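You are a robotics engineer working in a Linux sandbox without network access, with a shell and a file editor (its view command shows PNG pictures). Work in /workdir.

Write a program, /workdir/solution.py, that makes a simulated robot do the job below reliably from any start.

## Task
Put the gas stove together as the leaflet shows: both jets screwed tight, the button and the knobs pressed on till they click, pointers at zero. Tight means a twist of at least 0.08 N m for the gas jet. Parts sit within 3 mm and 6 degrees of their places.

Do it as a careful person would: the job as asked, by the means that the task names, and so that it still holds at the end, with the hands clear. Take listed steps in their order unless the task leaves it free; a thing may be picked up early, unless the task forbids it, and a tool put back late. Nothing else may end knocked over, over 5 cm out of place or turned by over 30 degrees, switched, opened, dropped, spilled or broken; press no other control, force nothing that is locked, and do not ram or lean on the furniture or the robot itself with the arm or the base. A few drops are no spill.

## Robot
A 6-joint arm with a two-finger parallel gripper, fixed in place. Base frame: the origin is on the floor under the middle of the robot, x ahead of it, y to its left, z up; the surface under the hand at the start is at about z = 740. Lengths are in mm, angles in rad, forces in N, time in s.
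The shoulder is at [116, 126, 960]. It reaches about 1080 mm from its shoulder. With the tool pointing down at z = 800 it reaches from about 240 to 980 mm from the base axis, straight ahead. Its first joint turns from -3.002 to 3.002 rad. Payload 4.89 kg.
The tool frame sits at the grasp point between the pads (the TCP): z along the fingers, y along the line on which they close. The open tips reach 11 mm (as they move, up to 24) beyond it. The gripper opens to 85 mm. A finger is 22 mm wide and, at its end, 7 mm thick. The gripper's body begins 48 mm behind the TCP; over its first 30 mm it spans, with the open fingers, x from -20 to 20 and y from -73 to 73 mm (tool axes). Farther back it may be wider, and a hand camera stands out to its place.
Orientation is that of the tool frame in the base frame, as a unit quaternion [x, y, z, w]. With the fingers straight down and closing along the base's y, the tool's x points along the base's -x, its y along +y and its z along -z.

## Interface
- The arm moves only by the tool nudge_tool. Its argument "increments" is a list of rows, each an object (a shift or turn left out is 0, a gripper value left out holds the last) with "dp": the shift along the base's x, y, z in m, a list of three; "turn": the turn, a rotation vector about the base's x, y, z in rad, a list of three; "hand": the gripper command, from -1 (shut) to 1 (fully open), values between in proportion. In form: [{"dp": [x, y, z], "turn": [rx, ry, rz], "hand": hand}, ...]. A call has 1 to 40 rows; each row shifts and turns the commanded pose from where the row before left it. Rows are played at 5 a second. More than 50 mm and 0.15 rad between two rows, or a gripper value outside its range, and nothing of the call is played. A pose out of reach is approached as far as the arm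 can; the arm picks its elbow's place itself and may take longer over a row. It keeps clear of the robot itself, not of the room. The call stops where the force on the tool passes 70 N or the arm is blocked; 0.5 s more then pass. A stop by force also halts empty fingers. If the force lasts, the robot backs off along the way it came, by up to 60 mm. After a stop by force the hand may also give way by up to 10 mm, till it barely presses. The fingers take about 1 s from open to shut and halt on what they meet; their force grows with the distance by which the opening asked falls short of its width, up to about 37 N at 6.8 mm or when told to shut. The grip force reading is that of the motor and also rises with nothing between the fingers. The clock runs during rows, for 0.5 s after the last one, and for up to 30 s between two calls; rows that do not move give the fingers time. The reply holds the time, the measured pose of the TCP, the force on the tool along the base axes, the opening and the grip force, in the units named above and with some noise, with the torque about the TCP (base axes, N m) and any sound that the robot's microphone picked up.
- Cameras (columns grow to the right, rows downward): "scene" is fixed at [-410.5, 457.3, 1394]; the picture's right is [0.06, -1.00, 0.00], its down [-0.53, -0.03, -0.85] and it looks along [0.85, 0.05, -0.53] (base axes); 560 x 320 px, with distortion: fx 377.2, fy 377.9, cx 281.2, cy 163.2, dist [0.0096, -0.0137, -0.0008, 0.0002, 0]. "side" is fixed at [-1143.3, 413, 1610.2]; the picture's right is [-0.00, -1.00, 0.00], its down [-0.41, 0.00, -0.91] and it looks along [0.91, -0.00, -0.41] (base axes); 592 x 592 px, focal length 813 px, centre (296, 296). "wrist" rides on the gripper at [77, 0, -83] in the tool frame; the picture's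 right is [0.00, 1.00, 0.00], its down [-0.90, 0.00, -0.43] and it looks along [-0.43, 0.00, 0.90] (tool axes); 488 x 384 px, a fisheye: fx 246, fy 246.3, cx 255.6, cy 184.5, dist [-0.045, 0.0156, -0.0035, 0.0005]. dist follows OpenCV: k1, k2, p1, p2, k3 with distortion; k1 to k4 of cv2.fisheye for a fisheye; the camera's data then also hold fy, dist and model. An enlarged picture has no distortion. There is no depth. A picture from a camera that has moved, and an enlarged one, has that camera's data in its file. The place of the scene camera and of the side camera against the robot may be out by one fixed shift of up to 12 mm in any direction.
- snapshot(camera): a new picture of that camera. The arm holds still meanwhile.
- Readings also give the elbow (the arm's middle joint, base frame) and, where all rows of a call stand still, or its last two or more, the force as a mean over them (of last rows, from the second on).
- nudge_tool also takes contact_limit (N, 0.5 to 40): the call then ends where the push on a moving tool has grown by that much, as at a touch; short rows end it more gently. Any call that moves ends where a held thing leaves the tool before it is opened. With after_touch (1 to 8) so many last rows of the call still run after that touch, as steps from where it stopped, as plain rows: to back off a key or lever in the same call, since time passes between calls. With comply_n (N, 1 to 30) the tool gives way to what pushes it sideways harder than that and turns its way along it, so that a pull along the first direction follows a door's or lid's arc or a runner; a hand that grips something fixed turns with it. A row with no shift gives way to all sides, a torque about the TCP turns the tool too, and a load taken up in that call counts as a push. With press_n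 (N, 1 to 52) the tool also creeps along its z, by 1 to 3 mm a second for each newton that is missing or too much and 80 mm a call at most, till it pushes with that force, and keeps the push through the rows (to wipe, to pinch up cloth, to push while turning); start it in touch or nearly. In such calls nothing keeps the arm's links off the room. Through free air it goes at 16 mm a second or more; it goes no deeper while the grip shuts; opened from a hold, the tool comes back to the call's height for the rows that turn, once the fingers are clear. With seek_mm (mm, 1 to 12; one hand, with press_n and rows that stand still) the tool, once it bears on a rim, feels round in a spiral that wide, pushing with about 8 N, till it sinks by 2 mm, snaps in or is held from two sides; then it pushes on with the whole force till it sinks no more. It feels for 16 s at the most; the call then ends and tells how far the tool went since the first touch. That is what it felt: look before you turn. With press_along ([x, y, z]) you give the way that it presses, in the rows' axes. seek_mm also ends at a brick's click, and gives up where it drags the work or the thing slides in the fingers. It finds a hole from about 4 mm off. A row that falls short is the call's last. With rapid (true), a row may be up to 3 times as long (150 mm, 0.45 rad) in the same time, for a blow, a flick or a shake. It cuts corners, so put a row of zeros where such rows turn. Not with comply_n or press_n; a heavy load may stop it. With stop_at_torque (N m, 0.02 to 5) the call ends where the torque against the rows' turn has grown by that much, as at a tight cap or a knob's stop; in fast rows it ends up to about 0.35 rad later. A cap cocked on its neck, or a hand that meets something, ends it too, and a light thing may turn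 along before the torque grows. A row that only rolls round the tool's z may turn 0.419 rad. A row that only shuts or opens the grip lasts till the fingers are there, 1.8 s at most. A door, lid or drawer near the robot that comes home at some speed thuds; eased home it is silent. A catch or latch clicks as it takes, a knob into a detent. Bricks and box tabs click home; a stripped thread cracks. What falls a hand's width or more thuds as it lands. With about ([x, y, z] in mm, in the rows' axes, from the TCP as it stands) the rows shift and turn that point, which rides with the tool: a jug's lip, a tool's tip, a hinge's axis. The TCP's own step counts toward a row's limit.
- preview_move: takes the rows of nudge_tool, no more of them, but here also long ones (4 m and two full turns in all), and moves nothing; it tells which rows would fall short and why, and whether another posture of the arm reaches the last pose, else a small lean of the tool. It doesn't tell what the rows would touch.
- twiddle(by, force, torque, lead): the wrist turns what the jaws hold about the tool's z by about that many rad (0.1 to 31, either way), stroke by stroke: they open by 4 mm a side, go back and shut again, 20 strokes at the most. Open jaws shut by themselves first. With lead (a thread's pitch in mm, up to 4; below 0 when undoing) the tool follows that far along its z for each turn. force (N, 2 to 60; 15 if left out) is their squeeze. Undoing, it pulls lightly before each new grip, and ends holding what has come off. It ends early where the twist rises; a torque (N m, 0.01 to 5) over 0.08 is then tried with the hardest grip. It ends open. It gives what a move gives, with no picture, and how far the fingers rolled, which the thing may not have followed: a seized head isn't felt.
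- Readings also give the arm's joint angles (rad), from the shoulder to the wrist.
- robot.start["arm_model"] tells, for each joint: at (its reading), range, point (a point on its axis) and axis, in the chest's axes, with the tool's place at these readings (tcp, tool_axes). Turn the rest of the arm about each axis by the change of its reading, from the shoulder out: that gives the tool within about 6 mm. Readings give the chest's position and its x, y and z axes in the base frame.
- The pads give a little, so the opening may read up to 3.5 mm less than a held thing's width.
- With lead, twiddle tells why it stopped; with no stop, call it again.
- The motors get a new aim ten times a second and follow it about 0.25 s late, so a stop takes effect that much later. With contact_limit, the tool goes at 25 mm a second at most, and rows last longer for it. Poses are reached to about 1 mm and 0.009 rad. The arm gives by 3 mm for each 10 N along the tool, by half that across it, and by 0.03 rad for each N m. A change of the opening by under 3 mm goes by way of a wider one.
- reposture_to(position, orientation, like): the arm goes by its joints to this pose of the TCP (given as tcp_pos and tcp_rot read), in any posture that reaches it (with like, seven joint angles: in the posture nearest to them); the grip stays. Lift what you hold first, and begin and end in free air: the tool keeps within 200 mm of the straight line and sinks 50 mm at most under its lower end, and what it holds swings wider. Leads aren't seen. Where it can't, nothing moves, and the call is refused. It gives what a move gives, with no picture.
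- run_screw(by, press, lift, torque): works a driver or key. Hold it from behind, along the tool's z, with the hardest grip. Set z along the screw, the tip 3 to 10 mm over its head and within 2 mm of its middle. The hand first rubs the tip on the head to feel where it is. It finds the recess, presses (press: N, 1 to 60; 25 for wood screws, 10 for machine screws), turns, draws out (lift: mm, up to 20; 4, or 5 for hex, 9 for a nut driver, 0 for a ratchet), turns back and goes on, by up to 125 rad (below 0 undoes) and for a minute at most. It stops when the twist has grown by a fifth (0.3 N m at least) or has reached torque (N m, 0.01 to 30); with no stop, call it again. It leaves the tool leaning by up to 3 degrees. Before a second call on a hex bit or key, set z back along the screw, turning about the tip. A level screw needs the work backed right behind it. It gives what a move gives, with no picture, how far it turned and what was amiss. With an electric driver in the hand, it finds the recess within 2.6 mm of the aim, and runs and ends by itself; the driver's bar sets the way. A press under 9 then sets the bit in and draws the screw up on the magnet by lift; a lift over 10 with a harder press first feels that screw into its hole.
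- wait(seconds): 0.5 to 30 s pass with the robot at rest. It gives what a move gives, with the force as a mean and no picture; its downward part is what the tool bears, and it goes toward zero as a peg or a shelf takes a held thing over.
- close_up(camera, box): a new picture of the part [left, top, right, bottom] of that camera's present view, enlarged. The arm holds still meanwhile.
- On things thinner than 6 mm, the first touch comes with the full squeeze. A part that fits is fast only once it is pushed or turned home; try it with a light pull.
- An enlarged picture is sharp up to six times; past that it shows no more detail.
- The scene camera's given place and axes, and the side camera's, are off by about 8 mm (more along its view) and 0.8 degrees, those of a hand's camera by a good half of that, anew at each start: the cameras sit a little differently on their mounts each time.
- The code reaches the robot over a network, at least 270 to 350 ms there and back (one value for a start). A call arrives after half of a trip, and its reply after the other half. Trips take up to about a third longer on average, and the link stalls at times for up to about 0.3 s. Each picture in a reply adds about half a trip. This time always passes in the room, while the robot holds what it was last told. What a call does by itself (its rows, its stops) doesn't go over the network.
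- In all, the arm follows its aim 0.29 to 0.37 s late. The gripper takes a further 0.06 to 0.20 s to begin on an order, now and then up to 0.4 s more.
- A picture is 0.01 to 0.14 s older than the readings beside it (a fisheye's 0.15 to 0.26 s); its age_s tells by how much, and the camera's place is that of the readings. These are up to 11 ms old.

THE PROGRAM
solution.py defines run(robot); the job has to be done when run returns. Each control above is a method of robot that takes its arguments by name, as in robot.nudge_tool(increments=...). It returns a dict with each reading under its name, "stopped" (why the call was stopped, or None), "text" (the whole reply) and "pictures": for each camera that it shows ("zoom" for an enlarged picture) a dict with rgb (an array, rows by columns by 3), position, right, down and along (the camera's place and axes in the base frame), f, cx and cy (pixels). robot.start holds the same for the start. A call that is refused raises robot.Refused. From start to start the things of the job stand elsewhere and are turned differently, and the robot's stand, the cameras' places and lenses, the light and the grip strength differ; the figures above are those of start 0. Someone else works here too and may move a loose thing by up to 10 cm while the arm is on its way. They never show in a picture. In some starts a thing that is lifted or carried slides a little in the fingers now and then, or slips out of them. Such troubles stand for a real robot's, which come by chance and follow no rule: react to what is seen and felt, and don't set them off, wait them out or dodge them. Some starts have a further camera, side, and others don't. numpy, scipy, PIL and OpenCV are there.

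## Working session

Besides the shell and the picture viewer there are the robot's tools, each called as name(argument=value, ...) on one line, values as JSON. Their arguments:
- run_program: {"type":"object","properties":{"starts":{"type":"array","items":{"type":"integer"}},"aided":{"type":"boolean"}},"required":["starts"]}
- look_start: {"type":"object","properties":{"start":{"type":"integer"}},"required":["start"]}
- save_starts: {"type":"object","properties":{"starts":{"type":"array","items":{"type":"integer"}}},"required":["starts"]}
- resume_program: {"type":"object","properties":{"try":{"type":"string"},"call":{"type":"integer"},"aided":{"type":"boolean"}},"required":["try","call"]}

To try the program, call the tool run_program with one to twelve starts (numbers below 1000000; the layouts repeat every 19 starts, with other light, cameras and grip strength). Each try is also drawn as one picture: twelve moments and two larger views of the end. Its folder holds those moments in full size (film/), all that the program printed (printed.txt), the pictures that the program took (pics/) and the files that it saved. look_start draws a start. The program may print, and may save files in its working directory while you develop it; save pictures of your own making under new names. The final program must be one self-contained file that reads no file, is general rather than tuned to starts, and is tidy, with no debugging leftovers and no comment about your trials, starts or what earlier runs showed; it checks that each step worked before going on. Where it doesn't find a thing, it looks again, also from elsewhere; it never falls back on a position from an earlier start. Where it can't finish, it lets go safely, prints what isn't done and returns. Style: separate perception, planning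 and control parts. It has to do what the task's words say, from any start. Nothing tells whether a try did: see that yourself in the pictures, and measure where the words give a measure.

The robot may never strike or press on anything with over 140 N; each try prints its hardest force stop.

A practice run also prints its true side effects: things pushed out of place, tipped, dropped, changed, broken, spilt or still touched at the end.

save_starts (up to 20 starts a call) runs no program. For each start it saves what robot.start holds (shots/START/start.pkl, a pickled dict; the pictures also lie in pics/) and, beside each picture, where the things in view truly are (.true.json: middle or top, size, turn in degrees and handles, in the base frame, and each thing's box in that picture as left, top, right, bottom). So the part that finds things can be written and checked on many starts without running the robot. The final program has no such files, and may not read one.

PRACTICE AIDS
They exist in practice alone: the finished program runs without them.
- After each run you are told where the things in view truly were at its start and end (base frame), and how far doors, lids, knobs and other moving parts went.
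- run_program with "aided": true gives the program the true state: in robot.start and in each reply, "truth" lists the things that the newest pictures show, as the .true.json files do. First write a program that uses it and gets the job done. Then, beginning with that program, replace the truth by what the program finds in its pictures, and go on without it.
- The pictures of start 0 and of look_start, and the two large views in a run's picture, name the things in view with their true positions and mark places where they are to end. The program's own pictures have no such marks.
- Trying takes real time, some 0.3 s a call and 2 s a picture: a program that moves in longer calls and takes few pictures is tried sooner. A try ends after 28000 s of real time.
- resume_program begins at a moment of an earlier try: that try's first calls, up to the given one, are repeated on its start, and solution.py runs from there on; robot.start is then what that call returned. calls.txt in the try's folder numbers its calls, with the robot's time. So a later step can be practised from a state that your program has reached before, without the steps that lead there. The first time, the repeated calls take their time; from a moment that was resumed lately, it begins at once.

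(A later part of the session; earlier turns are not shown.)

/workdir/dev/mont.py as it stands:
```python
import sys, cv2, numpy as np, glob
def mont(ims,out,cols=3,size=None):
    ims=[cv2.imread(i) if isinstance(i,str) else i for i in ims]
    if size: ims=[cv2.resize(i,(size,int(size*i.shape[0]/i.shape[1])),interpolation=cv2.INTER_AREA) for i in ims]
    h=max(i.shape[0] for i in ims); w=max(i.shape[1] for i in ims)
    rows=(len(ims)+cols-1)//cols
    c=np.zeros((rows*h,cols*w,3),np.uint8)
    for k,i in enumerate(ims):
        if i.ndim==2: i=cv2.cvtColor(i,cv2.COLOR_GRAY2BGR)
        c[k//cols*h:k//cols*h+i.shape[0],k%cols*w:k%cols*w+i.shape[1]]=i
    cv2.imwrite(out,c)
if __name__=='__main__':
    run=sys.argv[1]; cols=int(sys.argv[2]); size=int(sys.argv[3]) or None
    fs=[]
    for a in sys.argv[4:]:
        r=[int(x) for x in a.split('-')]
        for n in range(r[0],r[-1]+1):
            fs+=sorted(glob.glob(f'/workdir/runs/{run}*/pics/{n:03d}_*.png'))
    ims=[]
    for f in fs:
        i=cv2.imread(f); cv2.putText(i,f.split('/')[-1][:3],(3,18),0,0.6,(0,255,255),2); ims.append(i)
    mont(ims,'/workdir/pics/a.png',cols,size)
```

run_program(starts=[0,1,2,3,4,5,6,7,8,9,10,11])

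```text
start 0: the program ran to its end; ended at 74 s after 50 calls; force stops 0; side effects: none; picture: runs/010_start0/film.png
truly, at the start (base frame, mm): gas stove body middle [527.0, 476.0, 775.0], turned -47.0 degrees; drip dish middle [389.0, 709.0, 749.0], turned -42.0 degrees; mixer tube middle [286.0, 556.0, 760.0], turned 157.0 degrees; large flame crown middle [146.0, 642.0, 752.0], turned 115.0 degrees; large burner cap middle [362.0, 356.0, 747.0], turned -82.0 degrees; lower pan bar middle [286.0, 800.0, 793.0], turned 50.0 degrees; upper pan bar middle [255.0, 825.0, 793.0], turned 50.0 degrees; drip dish middle [788.0, 374.0, 749.0], turned -46.0 degrees; mixer tube middle [459.0, 230.0, 760.0], turned 89.0 degrees; small flame crown middle [844.0, 115.0, 752.0], turned -178.0 degrees; small burner cap middle [633.0, 134.0, 747.0], turned -33.0 degrees; lower pan bar middle [837.0, 279.0, 793.0], turned 42.0 degrees; upper pan bar middle [864.0, 249.0, 793.0], turned 42.0 degrees; gas jet middle [288.0, 455.0, 748.0], turned 13.0 degrees; stove knob middle [307.0, 634.0, 753.0], turned -53.0 degrees; gas jet middle [378.0, 252.0, 748.0], turned 139.0 degrees
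truly, at the end (base frame, mm): gas stove body middle [527.0, 476.0, 775.0], turned -47.0 degrees; drip dish middle [389.0, 709.0, 749.0], turned -42.0 degrees; mixer tube middle [286.0, 556.0, 760.0], turned 157.0 degrees; large flame crown middle [146.0, 642.0, 752.0], turned 115.0 degrees; large burner cap middle [362.0, 356.0, 747.0], turned -82.0 degrees; lower pan bar middle [286.0, 800.0, 793.0], turned 50.0 degrees; upper pan bar middle [255.0, 825.0, 793.0], turned 50.0 degrees; drip dish middle [788.0, 374.0, 749.0], turned -46.0 degrees; mixer tube middle [459.0, 230.0, 760.0], turned 89.0 degrees; small flame crown middle [844.0, 115.0, 752.0], turned -178.0 degrees; small burner cap middle [633.0, 134.0, 747.0], turned -33.0 degrees; lower pan bar middle [837.0, 279.0, 793.0], turned 42.0 degrees; upper pan bar middle [864.0, 249.0, 793.0], turned 42.0 degrees; gas jet middle [288.0, 455.0, 748.0], turned 13.0 degrees; stove knob middle [307.0, 634.0, 753.0], turned -53.0 degrees; gas jet middle [378.0, 252.0, 748.0], turned 139.0 degrees
0.74 [516. 460. 786.] 132
0.76 [516. 468. 786.] 132

start 1: the program ran to its end; ended at 68 s after 50 calls; force stops 0; side effects: none; picture: runs/010_start1/film.png
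truly, at the start (base frame, mm): gas stove body middle [587.0, -83.0, 775.0], turned -88.0 degrees; drip dish middle [702.0, 188.0, 749.0], turned -91.0 degrees; mixer tube middle [342.0, 151.0, 760.0], turned 127.0 degrees; large flame crown middle [405.0, -63.0, 752.0], turned 141.0 degrees; large burner cap middle [493.0, 284.0, 747.0], turned 96.0 degrees; lower pan bar middle [754.0, 295.0, 793.0], turned 13.0 degrees; upper pan bar middle [745.0, 334.0, 793.0], turned 13.0 degrees; drip dish middle [688.0, -360.0, 749.0], turned -96.0 degrees; mixer tube middle [575.0, -588.0, 760.0], turned -102.0 degrees; small flame crown middle [528.0, -456.0, 752.0], turned -75.0 degrees; small burner cap middle [346.0, -286.0, 747.0], turned 84.0 degrees; lower pan bar middle [680.0, -452.0, 793.0], turned 2.0 degrees; upper pan bar middle [682.0, -492.0, 793.0], turned 2.0 degrees; gas jet middle [338.0, 12.0, 748.0], turned -87.0 degrees; stove knob middle [492.0, 193.0, 753.0], turned -102.0 degrees; gas jet middle [407.0, -293.0, 748.0], turned 176.0 degrees
truly, at the end (base frame, mm): gas stove body middle [587.0, -83.0, 775.0], turned -88.0 degrees; drip dish middle [702.0, 188.0, 749.0], turned -91.0 degrees; mixer tube middle [342.0, 151.0, 760.0], turned 127.0 degrees; large flame crown middle [405.0, -63.0, 752.0], turned 141.0 degrees; large burner cap middle [493.0, 284.0, 747.0], turned 96.0 degrees; lower pan bar middle [754.0, 295.0, 793.0], turned 13.0 degrees; upper pan bar middle [745.0, 334.0, 793.0], turned 13.0 degrees; drip dish middle [688.0, -360.0, 749.0], turned -96.0 degrees; mixer tube middle [575.0, -588.0, 760.0], turned -102.0 degrees; small flame crown middle [528.0, -456.0, 752.0], turned -75.0 degrees; small burner cap middle [346.0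, -286.0, 747.0], turned 84.0 degrees; lower pan bar middle [680.0, -452.0, 793.0], turned 2.0 degrees; upper pan bar middle [682.0, -492.0, 793.0], turned 2.0 degrees; gas jet middle [338.0, 12.0, 748.0], turned -87.0 degrees; stove knob middle [492.0, 193.0, 753.0], turned -102.0 degrees; gas jet middle [407.0, -293.0, 748.0], turned 176.0 degrees
0.48 [588. -76. 786.] 92
0.5 [576. -80. 786.] 92
err [ 2.1 -0.7  1. ] None [-0.195, 0.059, 0.0, 1.859, 1.998, 1.857, 1.306] -0.19349195843527334 1.308682064744277
err [ 2.6 -1.4  1.6] None [-0.354, 0.096, 0.0, 2.096, 2.19, 1.573, 2.257] -0.35540241492657276 2.257982816232193

start 2: the program ran to its end; ended at 66 s after 50 calls; force stops 0; side effects: none; picture: runs/010_start2/film.png
truly, at the start (base frame, mm): gas stove body middle [573.0, 373.0, 775.0], turned -44.0 degrees; drip dish middle [338.0, 588.0, 749.0], turned -40.0 degrees; mixer tube middle [404.0, 294.0, 760.0], turned 12.0 degrees; large flame crown middle [111.0, 561.0, 752.0], turned 171.0 degrees; large burner cap middle [317.0, 347.0, 747.0], turned -156.0 degrees; lower pan bar middle [421.0, 759.0, 793.0], turned 37.0 degrees; upper pan bar middle [397.0, 791.0, 793.0], turned 37.0 degrees; drip dish middle [844.0, 255.0, 749.0], turned -45.0 degrees; mixer tube middle [542.0, 176.0, 760.0], turned -172.0 degrees; small flame crown middle [960.0, 44.0, 752.0], turned -150.0 degrees; small burner cap middle [634.0, 76.0, 747.0], turned -128.0 degrees; lower pan bar middle [841.0, 130.0, 793.0], turned 47.0 degrees; upper pan bar middle [871.0, 103.0, 793.0], turned 47.0 degrees; gas jet middle [353.0, 477.0, 748.0], turned 135.0 degrees; stove knob middle [171.0, 495.0, 753.0], turned -44.0 degrees; gas jet middle [474.0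, 156.0, 748.0], turned 132.0 degrees
truly, at the end (base frame, mm): gas stove body middle [573.0, 373.0, 775.0], turned -44.0 degrees; drip dish middle [338.0, 588.0, 749.0], turned -40.0 degrees; mixer tube middle [404.0, 294.0, 760.0], turned 12.0 degrees; large flame crown middle [111.0, 561.0, 752.0], turned 171.0 degrees; large burner cap middle [317.0, 347.0, 747.0], turned -156.0 degrees; lower pan bar middle [421.0, 759.0, 793.0], turned 37.0 degrees; upper pan bar middle [397.0, 791.0, 793.0], turned 37.0 degrees; drip dish middle [844.0, 255.0, 749.0], turned -45.0 degrees; mixer tube middle [542.0, 176.0, 760.0], turned -172.0 degrees; small flame crown middle [960.0, 44.0, 752.0], turned -150.0 degrees; small burner cap middle [634.0, 76.0, 747.0], turned -128.0 degrees; lower pan bar middle [841.0, 130.0, 793.0], turned 47.0 degrees; upper pan bar middle [871.0, 103.0, 793.0], turned 47.0 degrees; gas jet middle [353.0, 477.0, 748.0], turned 135.0 degrees; stove knob middle [171.0, 495.0, 753.0], turned -44.0 degrees; gas jet middle [474.0, 156.0, 748.0], turned 132.0 degrees
0.79 [556. 364. 786.] 136
err [1.4 2.2 0.3] None [0.923, -0.122, 0.0, 1.792, 1.669, 1.571, 0.346] 0.9235208699684772 0.3438653179690643
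err [0.7 3.3 1.1] None [0.803, 0.389, 0.0, 1.206, 1.592, 1.569, 0.223] 0.8001968177516223 0.2205412657522094
0.81 [568. 356. 786.] 136
err [ 2.5 -0.2  0.7] None [0.038, 0.326, 0.0, 1.295, 1.618, 1.571, -0.541] 0.03818061489178559 -0.5414749371076272
err [3.  0.5 0.4] None [0.314, 0.853, 0.0, 0.897, 1.405, 1.6, -0.079] 0.31348326280979355 -0.07518203507270617
err [-0.9  2.1 -0.3] None [0.52, 0.271, 0.0, 1.93, 2.499, 1.606, 0.122] 0.5180860839066889 0.11907768060580344
err [ 2.3 -0.4  0.5] None [0.648, 0.225, 0.0, 1.723, 2.061, 1.852, -1.96] 0.6503004230589333 -1.958943031726852

start 3: the program ran to its end; ended at 64 s after 48 calls; force stops 0; side effects: none; picture: runs/010_start3/film.png
truly, at the start (base frame, mm): gas stove body middle [488.0, 604.0, 775.0], turned -46.0 degrees; drip dish middle [383.0, 857.0, 749.0], turned -43.0 degrees; mixer tube middle [233.0, 624.0, 760.0], turned -48.0 degrees; large flame crown middle [377.0, 432.0, 752.0], turned 49.0 degrees; large burner cap middle [82.0, 697.0, 747.0], turned -165.0 degrees; lower pan bar middle [306.0, 906.0, 793.0], turned 43.0 degrees; upper pan bar middle [279.0, 936.0, 793.0], turned 43.0 degrees; drip dish middle [735.0, 472.0, 749.0], turned -54.0 degrees; mixer tube middle [455.0, 319.0, 760.0], turned 103.0 degrees; small flame crown middle [581.0, 376.0, 752.0], turned -152.0 degrees; small burner cap middle [523.0, 176.0, 747.0], turned 165.0 degrees; lower pan bar middle [775.0, 302.0, 793.0], turned 63.0 degrees; upper pan bar middle [811.0, 284.0, 793.0], turned 63.0 degrees; gas jet middle [149.0, 652.0, 748.0], turned 106.0 degrees; stove knob middle [285.0, 709.0, 753.0], turned -72.0 degrees; gas jet middle [481.0, 277.0, 748.0], turned 169.0 degrees
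truly, at the end (base frame, mm): gas stove body middle [488.0, 604.0, 775.0], turned -46.0 degrees; drip dish middle [383.0, 857.0, 749.0], turned -43.0 degrees; mixer tube middle [233.0, 624.0, 760.0], turned -48.0 degrees; large flame crown middle [377.0, 432.0, 752.0], turned 49.0 degrees; large burner cap middle [82.0, 697.0, 747.0], turned -165.0 degrees; lower pan bar middle [306.0, 906.0, 793.0], turned 43.0 degrees; upper pan bar middle [279.0, 936.0, 793.0], turned 43.0 degrees; drip dish middle [735.0, 472.0, 749.0], turned -54.0 degrees; mixer tube middle [455.0, 319.0, 760.0], turned 103.0 degrees; small flame crown middle [581.0, 376.0, 752.0], turned -152.0 degrees; small burner cap middle [523.0, 176.0, 747.0], turned 165.0 degrees; lower pan bar middle [775.0, 302.0, 793.0], turned 63.0 degrees; upper pan bar middle [811.0, 284.0, 793.0], turned 63.0 degrees; gas jet middle [149.0, 652.0, 748.0], turned 106.0 degrees; stove knob middle [285.0, 709.0, 753.0], turned -72.0 degrees; gas jet middle [481.0, 277.0, 748.0], turned 169.0 degrees
0.85 [460. 604. 786.] 132
0.84 [476. 600. 786.] 132
skip -70 0
err [ 0.2 -0.6  2.1] None [0.517, 0.785, 0.0, 1.056, 1.635, 1.351, 0.812] 0.5167341037315545 0.8138126173610369

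start 4: the program ran to its end; ended at 67 s after 48 calls; force stops 0; side effects: none; picture: runs/010_start4/film.png
truly, at the start (base frame, mm): gas stove body middle [788.0, 171.0, 775.0], turned -90.0 degrees; drip dish middle [858.0, 423.0, 749.0], turned -91.0 degrees; mixer tube middle [728.0, 445.0, 760.0], turned 44.0 degrees; large flame crown middle [597.0, 228.0, 752.0], turned 75.0 degrees; large burner cap middle [449.0, 468.0, 747.0], turned 93.0 degrees; lower pan bar middle [788.0, 568.0, 793.0], turned 1.0 degrees; upper pan bar middle [787.0, 608.0, 793.0], turned 1.0 degrees; drip dish middle [792.0, -120.0, 749.0], turned -73.0 degrees; mixer tube middle [592.0, 28.0, 760.0], turned 156.0 degrees; small flame crown middle [525.0, 76.0, 752.0], turned -126.0 degrees; small burner cap middle [591.0, -276.0, 747.0], turned -113.0 degrees; lower pan bar middle [858.0, -229.0, 793.0], turned 6.0 degrees; upper pan bar middle [862.0, -269.0, 793.0], turned 6.0 degrees; gas jet middle [645.0, 361.0, 748.0], turned 8.0 degrees; stove knob middle [605.0, 415.0, 753.0], turned -105.0 degrees; gas jet middle [618.0, 75.0, 748.0], turned -127.0 degrees
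truly, at the end (base frame, mm): gas stove body middle [788.0, 171.0, 775.0], turned -90.0 degrees; drip dish middle [858.0, 423.0, 749.0], turned -91.0 degrees; mixer tube middle [728.0, 445.0, 760.0], turned 44.0 degrees; large flame crown middle [597.0, 228.0, 752.0], turned 75.0 degrees; large burner cap middle [449.0, 468.0, 747.0], turned 93.0 degrees; lower pan bar middle [788.0, 568.0, 793.0], turned 1.0 degrees; upper pan bar middle [787.0, 608.0, 793.0], turned 1.0 degrees; drip dish middle [792.0, -120.0, 749.0], turned -73.0 degrees; mixer tube middle [592.0, 28.0, 760.0], turned 156.0 degrees; small flame crown middle [525.0, 76.0, 752.0], turned -126.0 degrees; small burner cap middle [591.0, -276.0, 747.0], turned -113.0 degrees; lower pan bar middle [858.0, -229.0, 793.0], turned 6.0 degrees; upper pan bar middle [862.0, -269.0, 793.0], turned 6.0 degrees; gas jet middle [645.0, 361.0, 748.0], turned 8.0 degrees; stove knob middle [605.0, 415.0, 753.0], turned -105.0 degrees; gas jet middle [618.0, 75.0, 748.0], turned -127.0 degrees
0.83 [756. 204. 786.] 88
0.79 [780. 176. 786.] 88
err [-2.4  0.1  0.1] None [-0.222, 0.614, 0.0, 0.866, 1.478, 1.567, -0.487] -0.22021145721655053 -0.48377534079958845
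err [-0.2 -1.2 -2.1] None [0.056, 0.651, 0.0, 0.894, 1.548, 1.571, 0.005] 0.05800013683140348 -3.469446951953614e-17
skip -70 0
err [-0.9 -2.1  1.6] None [0.267, 0.475, 0.0, 1.374, 1.972, 1.848, -2.005] 0.2684236768437328 -2.006810021089371

start 5: the program ran to its end; ended at 67 s after 50 calls; force stops 0; side effects: none; picture: runs/010_start5/film.png
truly, at the start (base frame, mm): gas stove body middle [629.0, -23.0, 775.0], turned -87.0 degrees; drip dish middle [710.0, 235.0, 749.0], turned -90.0 degrees; mixer tube middle [458.0, 166.0, 760.0], turned -133.0 degrees; large flame crown middle [590.0, 215.0, 752.0], turned -90.0 degrees; large burner cap middle [422.0, 271.0, 747.0], turned -132.0 degrees; lower pan bar middle [686.0, 360.0, 793.0], turned -9.0 degrees; upper pan bar middle [692.0, 400.0, 793.0], turned -9.0 degrees; drip dish middle [685.0, -282.0, 749.0], turned -90.0 degrees; mixer tube middle [416.0, -253.0, 760.0], turned 75.0 degrees; small flame crown middle [635.0, -518.0, 752.0], turned -61.0 degrees; small burner cap middle [390.0, -42.0, 747.0], turned 28.0 degrees; lower pan bar middle [672.0, -403.0, 793.0], turned 5.0 degrees; upper pan bar middle [676.0, -443.0, 793.0], turned 5.0 degrees; gas jet middle [462.0, 52.0, 748.0], turned -3.0 degrees; stove knob middle [522.0, 249.0, 753.0], turned -150.0 degrees; gas jet middle [427.0, -164.0, 748.0], turned 164.0 degrees
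truly, at the end (base frame, mm): gas stove body middle [629.0, -23.0, 775.0], turned -87.0 degrees; drip dish middle [710.0, 235.0, 749.0], turned -90.0 degrees; mixer tube middle [458.0, 166.0, 760.0], turned -133.0 degrees; large flame crown middle [590.0, 215.0, 752.0], turned -90.0 degrees; large burner cap middle [422.0, 271.0, 747.0], turned -132.0 degrees; lower pan bar middle [686.0, 360.0, 793.0], turned -9.0 degrees; upper pan bar middle [692.0, 400.0, 793.0], turned -9.0 degrees; drip dish middle [685.0, -282.0, 749.0], turned -90.0 degrees; mixer tube middle [416.0, -253.0, 760.0], turned 75.0 degrees; small flame crown middle [635.0, -518.0, 752.0], turned -61.0 degrees; small burner cap middle [390.0, -42.0, 747.0], turned 28.0 degrees; lower pan bar middle [672.0, -403.0, 793.0], turned 5.0 degrees; upper pan bar middle [676.0, -443.0, 793.0], turned 5.0 degrees; gas jet middle [462.0, 52.0, 748.0], turned -3.0 degrees; stove knob middle [522.0, 249.0, 753.0], turned -150.0 degrees; gas jet middle [427.0, -164.0, 748.0], turned 164.0 degrees
0.77 [604. -12. 786.] 92
err [ 2.1 -1.4 -1.3] None [0.295, -0.326, 0.0, 1.951, 1.625, 1.571, 0.311] 0.2999210716650913 0.3197860079162563
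err [ 3.2 -0.6 -0.9] None [-0.276, 0.073, 0.0, 1.606, 1.677, 1.567, -0.262] -0.27603100558951355 -0.2561660693383487
0.79 [616. -20. 786.] 92
err [ 0.1 -1.5 -2.4] None [-0.677, 0.194, 0.0, 1.471, 1.662, 1.569, -0.661] -0.6748931383142285 -0.6550282020630636
err [ 0.7  0.9 -2.1] None [-0.276, 0.182, 0.0, 1.566, 1.747, 1.573, 0.002] -0.27953438892350974 5.551115123125782e-17
err [-0.8 -2.5 -1. ] None [-0.374, 0.658, 0.0, 1.246, 1.557, 1.604, -0.091] -0.37069490096751195 -0.08566155862865818
err [-0.7  3.3 -0.9] None [0.017, 0.093, 0.0, 1.876, 2.066, 1.854, -1.915] 0.010815650227423701 -1.924230431217186
err [-0.5  2.3  0.8] None [-0.599, 0.436, 0.0, 1.641, 1.857, 1.36, 0.759] -0.6014794211072203 0.7552272020352637

start 6: the program ran to its end; ended at 67 s after 50 calls; force stops 0; side effects: none; picture: runs/010_start6/film.png
truly, at the start (base frame, mm): gas stove body middle [609.0, 17.0, 775.0], turned -94.0 degrees; drip dish middle [703.0, 295.0, 749.0], turned -92.0 degrees; mixer tube middle [408.0, 2.0, 760.0], turned 163.0 degrees; large flame crown middle [402.0, 253.0, 752.0], turned 8.0 degrees; large burner cap middle [529.0, 417.0, 747.0], turned 107.0 degrees; lower pan bar middle [695.0, 398.0, 793.0], turned -6.0 degrees; upper pan bar middle [699.0, 438.0, 793.0], turned -6.0 degrees; drip dish middle [760.0, -276.0, 749.0], turned -81.0 degrees; mixer tube middle [613.0, -493.0, 760.0], turned -133.0 degrees; small flame crown middle [419.0, -399.0, 752.0], turned -128.0 degrees; small burner cap middle [398.0, -128.0, 747.0], turned -116.0 degrees; lower pan bar middle [595.0, -398.0, 793.0], turned 1.0 degrees; upper pan bar middle [596.0, -438.0, 793.0], turned 1.0 degrees; gas jet middle [503.0, 259.0, 748.0], turned 58.0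 degrees; stove knob middle [613.0, 257.0, 753.0], turned 79.0 degrees; gas jet middle [324.0, -224.0, 748.0], turned 18.0 degrees
truly, at the end (base frame, mm): gas stove body middle [609.0, 17.0, 775.0], turned -94.0 degrees; drip dish middle [703.0, 295.0, 749.0], turned -92.0 degrees; mixer tube middle [408.0, 2.0, 760.0], turned 163.0 degrees; large flame crown middle [402.0, 253.0, 752.0], turned 8.0 degrees; large burner cap middle [529.0, 417.0, 747.0], turned 107.0 degrees; lower pan bar middle [695.0, 398.0, 793.0], turned -6.0 degrees; upper pan bar middle [699.0, 438.0, 793.0], turned -6.0 degrees; drip dish middle [760.0, -276.0, 749.0], turned -81.0 degrees; mixer tube middle [613.0, -493.0, 760.0], turned -133.0 degrees; small flame crown middle [419.0, -399.0, 752.0], turned -128.0 degrees; small burner cap middle [398.0, -128.0, 747.0], turned -116.0 degrees; lower pan bar middle [595.0, -398.0, 793.0], turned 1.0 degrees; upper pan bar middle [596.0, -438.0, 793.0], turned 1.0 degrees; gas jet middle [503.0, 259.0, 748.0], turned 58.0 degrees; stove knob middle [613.0, 257.0, 753.0], turned 79.0 degrees; gas jet middle [324.0, -224.0, 748.0], turned 18.0 degrees
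0.78 [604.  12. 786.] 88
err [-2.2  1.3 -1.1] None [0.353, -0.325, 0.0, 1.95, 1.623, 1.573, 0.333] 0.34649876055006384 0.32663382429889887
err [-0.3 -2.9 -0.6] None [-0.237, 0.065, 0.0, 1.614, 1.677, 1.571, -0.257] -0.23150367868931887 -0.2513686149404839
0.7 [604.  16. 786.] 84
err [ 0.5 -2.2  1.4] None [-0.634, 0.192, 0.0, 1.466, 1.655, 1.571, -0.653] -0.63160099368505 -0.6514659299362149

start 7: the program ran to its end; ended at 67 s after 50 calls; force stops 1, the hardest at 70 N; side effects: none; picture: runs/010_start7/film.png
truly, at the start (base frame, mm): gas stove body middle [28.0, 633.0, 775.0], turned 6.0 degrees; drip dish middle [-240.0, 701.0, 749.0], turned 5.0 degrees; mixer tube middle [-393.0, 450.0, 760.0], turned -68.0 degrees; large flame crown middle [-130.0, 312.0, 752.0], turned 95.0 degrees; large burner cap middle [35.0, 398.0, 747.0], turned 83.0 degrees; lower pan bar middle [-343.0, 730.0, 793.0], turned 94.0 degrees; upper pan bar middle [-383.0, 728.0, 793.0], turned 94.0 degrees; drip dish middle [305.0, 678.0, 749.0], turned -2.0 degrees; mixer tube middle [417.0, 561.0, 760.0], turned -49.0 degrees; small flame crown middle [268.0, 576.0, 752.0], turned 179.0 degrees; small burner cap middle [120.0, 367.0, 747.0], turned 80.0 degrees; lower pan bar middle [398.0, 778.0, 793.0], turned 87.0 degrees; upper pan bar middle [438.0, 776.0, 793.0], turned 87.0 degrees; gas jet middle [-77.0, 392.0, 748.0], turned 157.0 degrees; stove knob middle [-325.0, 568.0, 753.0], turned -71.0 degrees; gas jet middle [187.0, 446.0, 748.0], turned -4.0 degrees
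truly, at the end (base frame, mm): gas stove body middle [28.0, 633.0, 775.0], turned 6.0 degrees; drip dish middle [-240.0, 701.0, 749.0], turned 5.0 degrees; mixer tube middle [-393.0, 450.0, 760.0], turned -68.0 degrees; large flame crown middle [-130.0, 312.0, 752.0], turned 95.0 degrees; large burner cap middle [35.0, 398.0, 747.0], turned 83.0 degrees; lower pan bar middle [-343.0, 730.0, 793.0], turned 94.0 degrees; upper pan bar middle [-383.0, 728.0, 793.0], turned 94.0 degrees; drip dish middle [305.0, 678.0, 749.0], turned -2.0 degrees; mixer tube middle [417.0, 561.0, 760.0], turned -49.0 degrees; small flame crown middle [268.0, 576.0, 752.0], turned 179.0 degrees; small burner cap middle [120.0, 367.0, 747.0], turned 80.0 degrees; lower pan bar middle [398.0, 778.0, 793.0], turned 87.0 degrees; upper pan bar middle [438.0, 776.0, 793.0], turned 87.0 degrees; gas jet middle [-77.0, 392.0, 748.0], turned 157.0 degrees; stove knob middle [-325.0, 568.0, 753.0], turned -71.0 degrees; gas jet middle [187.0, 446.0, 748.0], turned -4.0 degrees
0.49 [ 12. 612. 786.] 8
err [211.7  -5.2  -1.2] None [0.801, -0.297, 0.0, 1.932, 1.635, 1.569, -0.75] 1.3406199149288442 -0.2105710810088476
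err [451.8  -9.9  -1.2] None [0.799, -0.297, 0.0, 1.932, 1.634, 1.567, -0.752] 1.9548578312781 0.4036668353404081
err [450.3  -7.2  -0.9] None [1.087, 0.276, 0.0, 1.365, 1.639, 1.569, -0.464] 1.8131803186115731 0.2619893226738813
err [ 4.533e+02 -7.300e+00  2.000e-01] None [0.784, 0.532, 0.0, 0.998, 1.527, 1.567, -0.768] 1.426758590607135 -0.1244324053305569
0.6 [ 48. 620. 786.] 4
err [324.   -4.3   2.1] stopped in row 5: the force on the tool passed its limit at 70 N (the readings are from after the stop); the commanded pose is now the measured one [0.684, 0.749, 0.0, 0.635, 1.386, 1.571, -0.867] 1.0447266729358984 -0.5064643230017936
err [324.6  -2.    2.7] None [0.92, 0.513, 0.0, 1.101, 1.614, 1.567, -0.456] 1.3721646177743 1.9428902930940235e-16
err [324.6  -5.    2.6] None [1.066, 0.901, 0.0, 0.81, 1.377, 1.67, -0.291] 1.4601199416786899 0.08264785755314329
err [325.4  -3.9   1.4] None [0.773, 0.508, 0.0, 1.559, 2.311, 1.396, -0.581] 1.248326144024953 -0.11836011044709124
err [325.1  -5.    2.5] None [0.775, 0.487, 0.0, 1.433, 1.871, 1.271, -1.703] 1.2345520252766695 -1.2232360888682239
err [324.4  -5.5   3. ] None [1.026, 0.41, 0.0, 1.679, 2.086, 1.571, -2.545] 1.5525995753331352 -2.019565042441165
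err [323.5  -6.3   2.2] None [1.049, 0.222, 0.0, 1.756, 2.217, 1.742, -2.541] 1.629100113286193 -1.9588059973656213
err [325.2  -5.4   2.9] None [1.04, 0.73, 0.0, 1.196, 1.876, 1.864, -1.424] 1.4707639972414344 -0.9804600527864963
err [326.2  -4.5   3.5] None [1.018, 0.316, 0.0, 1.585, 2.133, 1.768, 0.721] 1.5547643077842757 1.2699084127397455
err [324.6  -4.9   3.1] None [0.77, 0.609, 0.0, 1.363, 1.976, 1.573, 1.595] 1.1957002484041699 2.02353563062987
err [325.1  -4.6   4.4] None [0.852, 0.709, 0.0, 1.176, 1.637, 1.403, 0.559] 1.2658969560976712 0.9726530053642524
err [324.4  -5.3   3.7] None [0.815, 0.377, 0.0, 1.759, 2.143, 1.566, 0.351] 1.3500850619315385 0.8871217740395744
err [324.4  -4.    3.6] None [0.817, 0.384, 0.0, 1.747, 2.126, 1.564, -1.216] 1.3500850619315385 -0.6836745527553224

start 8: the program ran to its end; ended at 66 s after 50 calls; force stops 0; side effects: none; picture: runs/010_start8/film.png
truly, at the start (base frame, mm): gas stove body middle [526.0, 483.0, 775.0], turned -45.0 degrees; drip dish middle [389.0, 726.0, 749.0], turned -53.0 degrees; mixer tube middle [341.0, 363.0, 760.0], turned 130.0 degrees; large flame crown middle [144.0, 658.0, 752.0], turned 134.0 degrees; large burner cap middle [214.0, 437.0, 747.0], turned 173.0 degrees; lower pan bar middle [324.0, 810.0, 793.0], turned 34.0 degrees; upper pan bar middle [301.0, 843.0, 793.0], turned 34.0 degrees; drip dish middle [766.0, 350.0, 749.0], turned -44.0 degrees; mixer tube middle [750.0, 465.0, 760.0], turned -114.0 degrees; small flame crown middle [728.0, 141.0, 752.0], turned -105.0 degrees; small burner cap middle [554.0, 90.0, 747.0], turned 137.0 degrees; lower pan bar middle [836.0, 262.0, 793.0], turned 26.0 degrees; upper pan bar middle [853.0, 226.0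, 793.0], turned 26.0 degrees; gas jet middle [277.0, 494.0, 748.0], turned 62.0 degrees; stove knob middle [257.0, 685.0, 753.0], turned 117.0 degrees; gas jet middle [524.0, 267.0, 748.0], turned -164.0 degrees
truly, at the end (base frame, mm): gas stove body middle [526.0, 483.0, 775.0], turned -45.0 degrees; drip dish middle [389.0, 726.0, 749.0], turned -53.0 degrees; mixer tube middle [341.0, 363.0, 760.0], turned 130.0 degrees; large flame crown middle [144.0, 658.0, 752.0], turned 134.0 degrees; large burner cap middle [214.0, 437.0, 747.0], turned 173.0 degrees; lower pan bar middle [324.0, 810.0, 793.0], turned 34.0 degrees; upper pan bar middle [301.0, 843.0, 793.0], turned 34.0 degrees; drip dish middle [766.0, 350.0, 749.0], turned -44.0 degrees; mixer tube middle [750.0, 465.0, 760.0], turned -114.0 degrees; small flame crown middle [728.0, 141.0, 752.0], turned -105.0 degrees; small burner cap middle [554.0, 90.0, 747.0], turned 137.0 degrees; lower pan bar middle [836.0, 262.0, 793.0], turned 26.0 degrees; upper pan bar middle [853.0, 226.0, 793.0], turned 26.0 degrees; gas jet middle [277.0, 494.0, 748.0], turned 62.0 degrees; stove knob middle [257.0, 685.0, 753.0], turned 117.0 degrees; gas jet middle [524.0, 267.0, 748.0], turned -164.0 degrees
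0.82 [500. 468. 786.] 136
err [ 0.3 -1.  -2.8] None [0.6, 0.3, 0.0, 1.339, 1.641, 1.567, -0.154] 0.6036670042958994 -0.14868534208261905
0.68 [516. 472. 786.] 136
err [-0.9 -1.1 -3.4] None [0.241, 0.374, 0.0, 1.241, 1.614, 1.567, -0.513] 0.242757034061159 -0.5095953123173593
err [ 2.1 -1.5 -1.6] None [0.564, 0.278, 0.0, 1.916, 2.196, 1.569, 0.745] 0.5689254835944617 0.7527928315550952

start 9: the program ran to its end; ended at 74 s after 50 calls; force stops 0; side effects: none; picture: runs/010_start9/film.png
truly, at the start (base frame, mm): gas stove body middle [586.0, -79.0, 775.0], turned -92.0 degrees; drip dish middle [710.0, 185.0, 749.0], turned -90.0 degrees; mixer tube middle [376.0, -90.0, 760.0], turned -124.0 degrees; large flame crown middle [524.0, 202.0, 752.0], turned 153.0 degrees; large burner cap middle [429.0, 247.0, 747.0], turned -36.0 degrees; lower pan bar middle [745.0, 307.0, 793.0], turned 4.0 degrees; upper pan bar middle [742.0, 347.0, 793.0], turned 4.0 degrees; drip dish middle [687.0, -342.0, 749.0], turned -171.0 degrees; mixer tube middle [717.0, -561.0, 760.0], turned -72.0 degrees; small flame crown middle [515.0, -573.0, 752.0], turned 178.0 degrees; small burner cap middle [260.0, -323.0, 747.0], turned -55.0 degrees; lower pan bar middle [684.0, -438.0, 793.0], turned -3.0 degrees; upper pan bar middle [682.0, -478.0, 793.0], turned -3.0 degrees; gas jet middle [372.0, 93.0, 748.0], turned -37.0 degrees; stove knob middle [611.0, 175.0, 753.0], turned -35.0 degrees; gas jet middle [452.0, -310.0, 748.0], turned 164.0 degrees
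truly, at the end (base frame, mm): gas stove body middle [586.0, -79.0, 775.0], turned -92.0 degrees; drip dish middle [710.0, 185.0, 749.0], turned -90.0 degrees; mixer tube middle [376.0, -90.0, 760.0], turned -124.0 degrees; large flame crown middle [524.0, 202.0, 752.0], turned 153.0 degrees; large burner cap middle [429.0, 247.0, 747.0], turned -36.0 degrees; lower pan bar middle [745.0, 307.0, 793.0], turned 4.0 degrees; upper pan bar middle [742.0, 347.0, 793.0], turned 4.0 degrees; drip dish middle [687.0, -342.0, 749.0], turned -171.0 degrees; mixer tube middle [717.0, -561.0, 760.0], turned -72.0 degrees; small flame crown middle [515.0, -573.0, 752.0], turned 178.0 degrees; small burner cap middle [260.0, -323.0, 747.0], turned -55.0 degrees; lower pan bar middle [684.0, -438.0, 793.0], turned -3.0 degrees; upper pan bar middle [682.0, -478.0, 793.0], turned -3.0 degrees; gas jet middle [372.0, 93.0, 748.0], turned -37.0 degrees; stove knob middle [611.0, 175.0, 753.0], turned -35.0 degrees; gas jet middle [452.0, -310.0, 748.0], turned 164.0 degrees
0.76 [588. -60. 786.] 88
0.85 [564. -76. 786.] 88

start 10: the program ran to its end; ended at 66 s after 50 calls; force stops 0; side effects: none; picture: runs/010_start10/film.png
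truly, at the start (base frame, mm): gas stove body middle [628.0, 30.0, 775.0], turned -92.0 degrees; drip dish middle [649.0, 302.0, 749.0], turned -98.0 degrees; mixer tube middle [315.0, 266.0, 760.0], turned -136.0 degrees; large flame crown middle [347.0, 96.0, 752.0], turned -142.0 degrees; large burner cap middle [421.0, 379.0, 747.0], turned -8.0 degrees; lower pan bar middle [690.0, 406.0, 793.0], turned 3.0 degrees; upper pan bar middle [688.0, 445.0, 793.0], turned 3.0 degrees; drip dish middle [679.0, -233.0, 749.0], turned -96.0 degrees; mixer tube middle [515.0, -498.0, 760.0], turned -78.0 degrees; small flame crown middle [308.0, -426.0, 752.0], turned 55.0 degrees; small burner cap middle [403.0, -300.0, 747.0], turned 108.0 degrees; lower pan bar middle [691.0, -347.0, 793.0], turned 13.0 degrees; upper pan bar middle [699.0, -386.0, 793.0], turned 13.0 degrees; gas jet middle [478.0, 168.0, 748.0], turned -91.0 degrees; stove knob middle [457.0, 249.0, 753.0], turned 18.0 degrees; gas jet middle [380.0, -59.0, 748.0], turned 34.0 degrees
truly, at the end (base frame, mm): gas stove body middle [628.0, 30.0, 775.0], turned -92.0 degrees; drip dish middle [649.0, 302.0, 749.0], turned -98.0 degrees; mixer tube middle [315.0, 266.0, 760.0], turned -136.0 degrees; large flame crown middle [347.0, 96.0, 752.0], turned -142.0 degrees; large burner cap middle [421.0, 379.0, 747.0], turned -8.0 degrees; lower pan bar middle [690.0, 406.0, 793.0], turned 3.0 degrees; upper pan bar middle [688.0, 445.0, 793.0], turned 3.0 degrees; drip dish middle [679.0, -233.0, 749.0], turned -96.0 degrees; mixer tube middle [515.0, -498.0, 760.0], turned -78.0 degrees; small flame crown middle [308.0, -426.0, 752.0], turned 55.0 degrees; small burner cap middle [403.0, -300.0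, 747.0], turned 108.0 degrees; lower pan bar middle [691.0, -347.0, 793.0], turned 13.0 degrees; upper pan bar middle [699.0, -386.0, 793.0], turned 13.0 degrees; gas jet middle [478.0, 168.0, 748.0], turned -91.0 degrees; stove knob middle [457.0, 249.0, 753.0], turned 18.0 degrees; gas jet middle [380.0, -59.0, 748.0], turned 34.0 degrees
0.51 [604.  44. 786.] 88
err [-1.1  2.5 -0.9] None [0.415, -0.312, 0.0, 1.943, 1.63, 1.574, 0.347] 0.4067515213771878 0.3340322928239337
0.44 [616.  24. 786.] 88

start 11: the program ran to its end; ended at 66 s after 50 calls; force stops 0; side effects: none; picture: runs/010_start11/film.png
truly, at the start (base frame, mm): gas stove body middle [641.0, 66.0, 775.0], turned -89.0 degrees; drip dish middle [715.0, 334.0, 749.0], turned -86.0 degrees; mixer tube middle [409.0, 270.0, 760.0], turned -58.0 degrees; large flame crown middle [304.0, 188.0, 752.0], turned 150.0 degrees; large burner cap middle [542.0, 374.0, 747.0], turned -143.0 degrees; lower pan bar middle [621.0, 465.0, 793.0], turned 3.0 degrees; upper pan bar middle [619.0, 505.0, 793.0], turned 3.0 degrees; drip dish middle [710.0, -194.0, 749.0], turned -89.0 degrees; mixer tube middle [459.0, -62.0, 760.0], turned -83.0 degrees; small flame crown middle [421.0, 195.0, 752.0], turned -122.0 degrees; small burner cap middle [297.0, -318.0, 747.0], turned -143.0 degrees; lower pan bar middle [649.0, -309.0, 793.0], turned 5.0 degrees; upper pan bar middle [652.0, -349.0, 793.0], turned 5.0 degrees; gas jet middle [420.0, 134.0, 748.0], turned 102.0 degrees; stove knob middle [619.0, 350.0, 753.0], turned -78.0 degrees; gas jet middle [415.0, -174.0, 748.0], turned -22.0 degrees
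truly, at the end (base frame, mm): gas stove body middle [641.0, 66.0, 775.0], turned -89.0 degrees; drip dish middle [715.0, 334.0, 749.0], turned -86.0 degrees; mixer tube middle [409.0, 270.0, 760.0], turned -58.0 degrees; large flame crown middle [304.0, 188.0, 752.0], turned 150.0 degrees; large burner cap middle [542.0, 374.0, 747.0], turned -143.0 degrees; lower pan bar middle [621.0, 465.0, 793.0], turned 3.0 degrees; upper pan bar middle [619.0, 505.0, 793.0], turned 3.0 degrees; drip dish middle [710.0, -194.0, 749.0], turned -89.0 degrees; mixer tube middle [459.0, -62.0, 760.0], turned -83.0 degrees; small flame crown middle [421.0, 195.0, 752.0], turned -122.0 degrees; small burner cap middle [297.0, -318.0, 747.0], turned -143.0 degrees; lower pan bar middle [649.0, -309.0, 793.0], turned 5.0 degrees; upper pan bar middle [652.0, -349.0, 793.0], turned 5.0 degrees; gas jet middle [420.0, 134.0, 748.0], turned 102.0 degrees; stove knob middle [619.0, 350.0, 753.0], turned -78.0 degrees; gas jet middle [415.0, -174.0, 748.0], turned -22.0 degrees
0.7 [644.  84. 786.] 92
err [-1.2 -0.3 -3.3] None [-0.805, -0.244, 0.0, 1.901, 1.66, 1.571, -0.93] -0.8005906243871348 -0.9302931615430469
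err [0.2 1.1 2.6] None [0.323, 0.3, 0.0, 1.325, 1.625, 1.574, 0.197] 0.3193761036834667 0.18967356652755465
0.78 [628.  64. 786.] 92
err [ 1.3 -2.6  0.1] None [-0.127, 0.218, 0.0, 1.515, 1.733, 1.574, -0.002] -0.12421656656793571 2.775557561562891e-17
err [ 0.1 -4.4 -1.3] None [-0.225, 0.672, 0.0, 1.225, 1.55, 1.602, -0.096] -0.2181981195067154 -0.08831423282722829
err [2.2 0.2 1.7] None [0.157, 0.127, 0.0, 1.833, 2.063, 1.854, -1.93] 0.15734114728342757 -1.9333351288480864
err [ 0.4 -0.9  2.2] None [-0.449, 0.449, 0.0, 1.616, 1.848, 1.361, 0.754] -0.4473772738421308 0.7540136759272924
```

```bash
free -m; ls /workdir/runs/010_start0
```

```text
               total        used        free      shared  buff/cache   available
Mem:            3987         368        3121          13         721        3618
Swap:              0           0           0
calls.txt
film
film.png
log.pkl
pics
printed.txt
solution.py
```

```bash
cd /workdir; python3 -c "
import pickle,cv2,glob,sys
sys.path.insert(0,'dev')
from mont import mont
L=pickle.load(open('runs/010_start7/log.pkl','rb'))
for t,r in L[:14:3]+L[13:14]: print(t,r['time'],r['tcp_pos'],r['joint angles'],r['elbow'])
fs=sorted(glob.glob('runs/010_start7/film/*.png')); print(fs)
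mont(fs[:6]+['runs/010_start7/pics/000_side.png'],'pics/a.png',4,480)
"; head -22 runs/010_start7/calls.txt; cat runs/010_start7/printed.txt | head -3
```

```text
start 0.0 [74.8, 511.5, 1005.5] [1.278, 0.063, 0.0, 1.864, 1.927, 1.571, 1.278] [63.9, 26.6, 1381.4]
1 2.1 s nudge_tool
2 5.8 s nudge_tool
3 6.1 s snapshot
4 6.6 s close_up
5 7.1 s close_up
6 8.5 s nudge_tool
7 8.8 s snapshot
8 9.3 s close_up
9 9.8 s close_up
10 11.3 s nudge_tool
11 11.7 s snapshot
12 12.2 s close_up
13 12.7 s close_up
14 15.3 s nudge_tool
15 15.6 s snapshot
16 16.1 s close_up
17 16.6 s close_up
18 19.2 s nudge_tool
19 19.6 s snapshot
20 20.1 s close_up
21 20.6 s close_up
22 21.4 s close_up
0.49 [ 12. 612. 786.] 8
err [211.7  -5.2  -1.2] None [0.801, -0.297, 0.0, 1.932, 1.635, 1.569, -0.75] 1.3406199149288442 -0.2105710810088476
err [451.8  -9.9  -1.2] None [0.799, -0.297, 0.0, 1.932, 1.634, 1.567, -0.752] 1.9548578312781 0.4036668353404081Traceback (most recent call last):
  File "<string>", line 6, in <module>
    for t,r in L[:14:3]+L[13:14]: print(t,r['time'],r['tcp_pos'],r['joint angles'],r['elbow'])
                                          ~^^^^^^^^
KeyError: 'time'
```

View /workdir/pics/a.png

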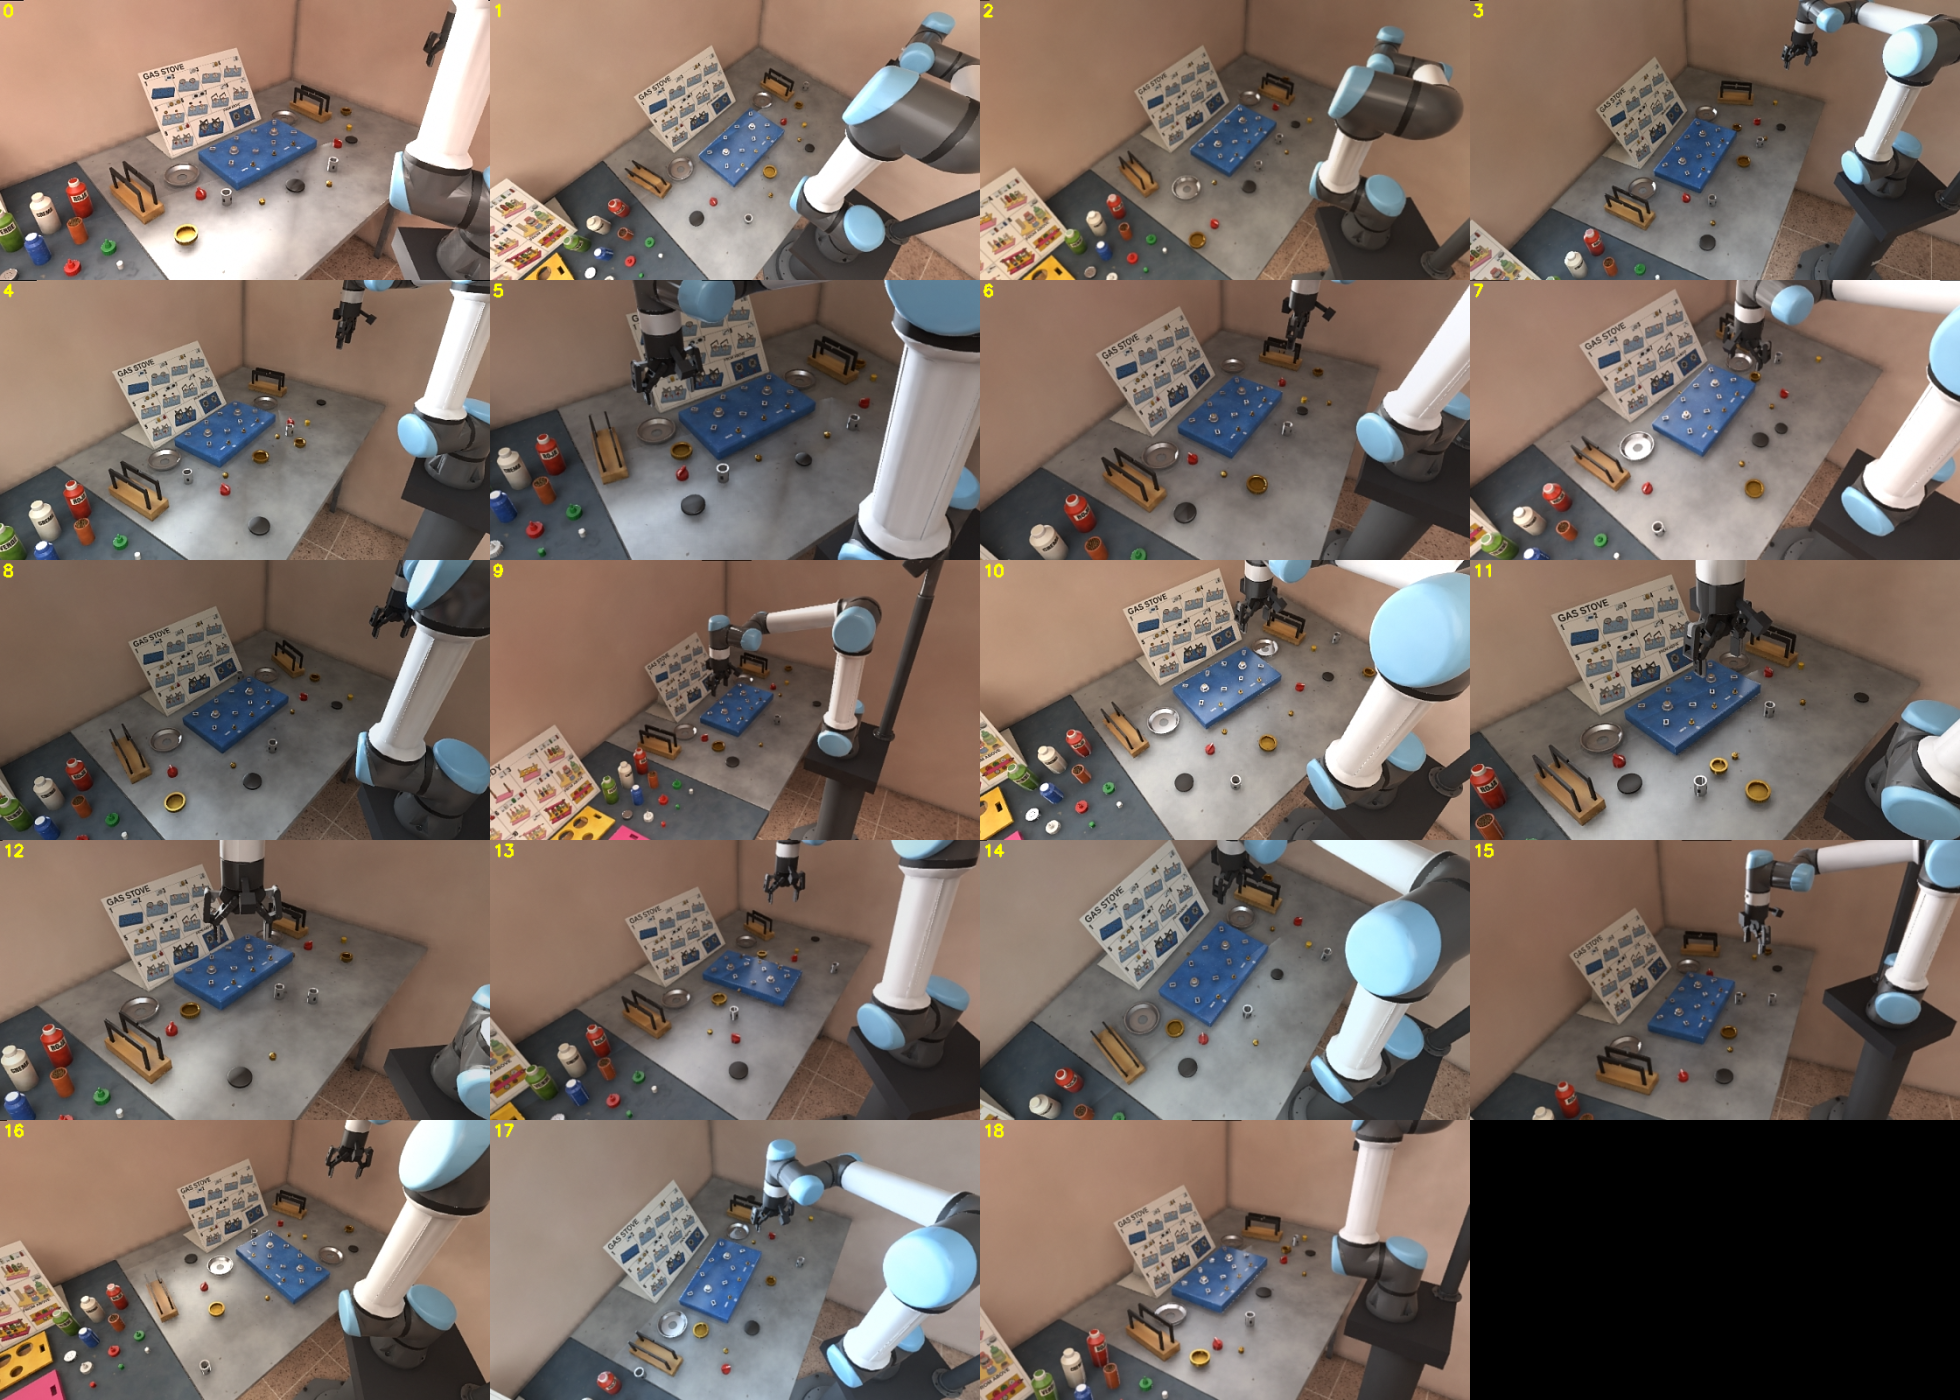

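```bash
cd /workdir; python3 -c "
import pickle,cv2,glob,sys
sys.path.insert(0,'dev')
from mont import mont
L=pickle.load(open('runs/010_start7/log.pkl','rb'))
print(L[1][1].keys(), L[1][1]['text'])
fs=sorted(glob.glob('runs/010_start7/film/*.png')); print(len(fs))
mont(fs[:5]+['runs/010_start7/pics/000_side.png'],'pics/a.png',3,480)
"
```

```text
dict_keys(['stopped', 'text', 'taken', 'pictures']) taken
12
```

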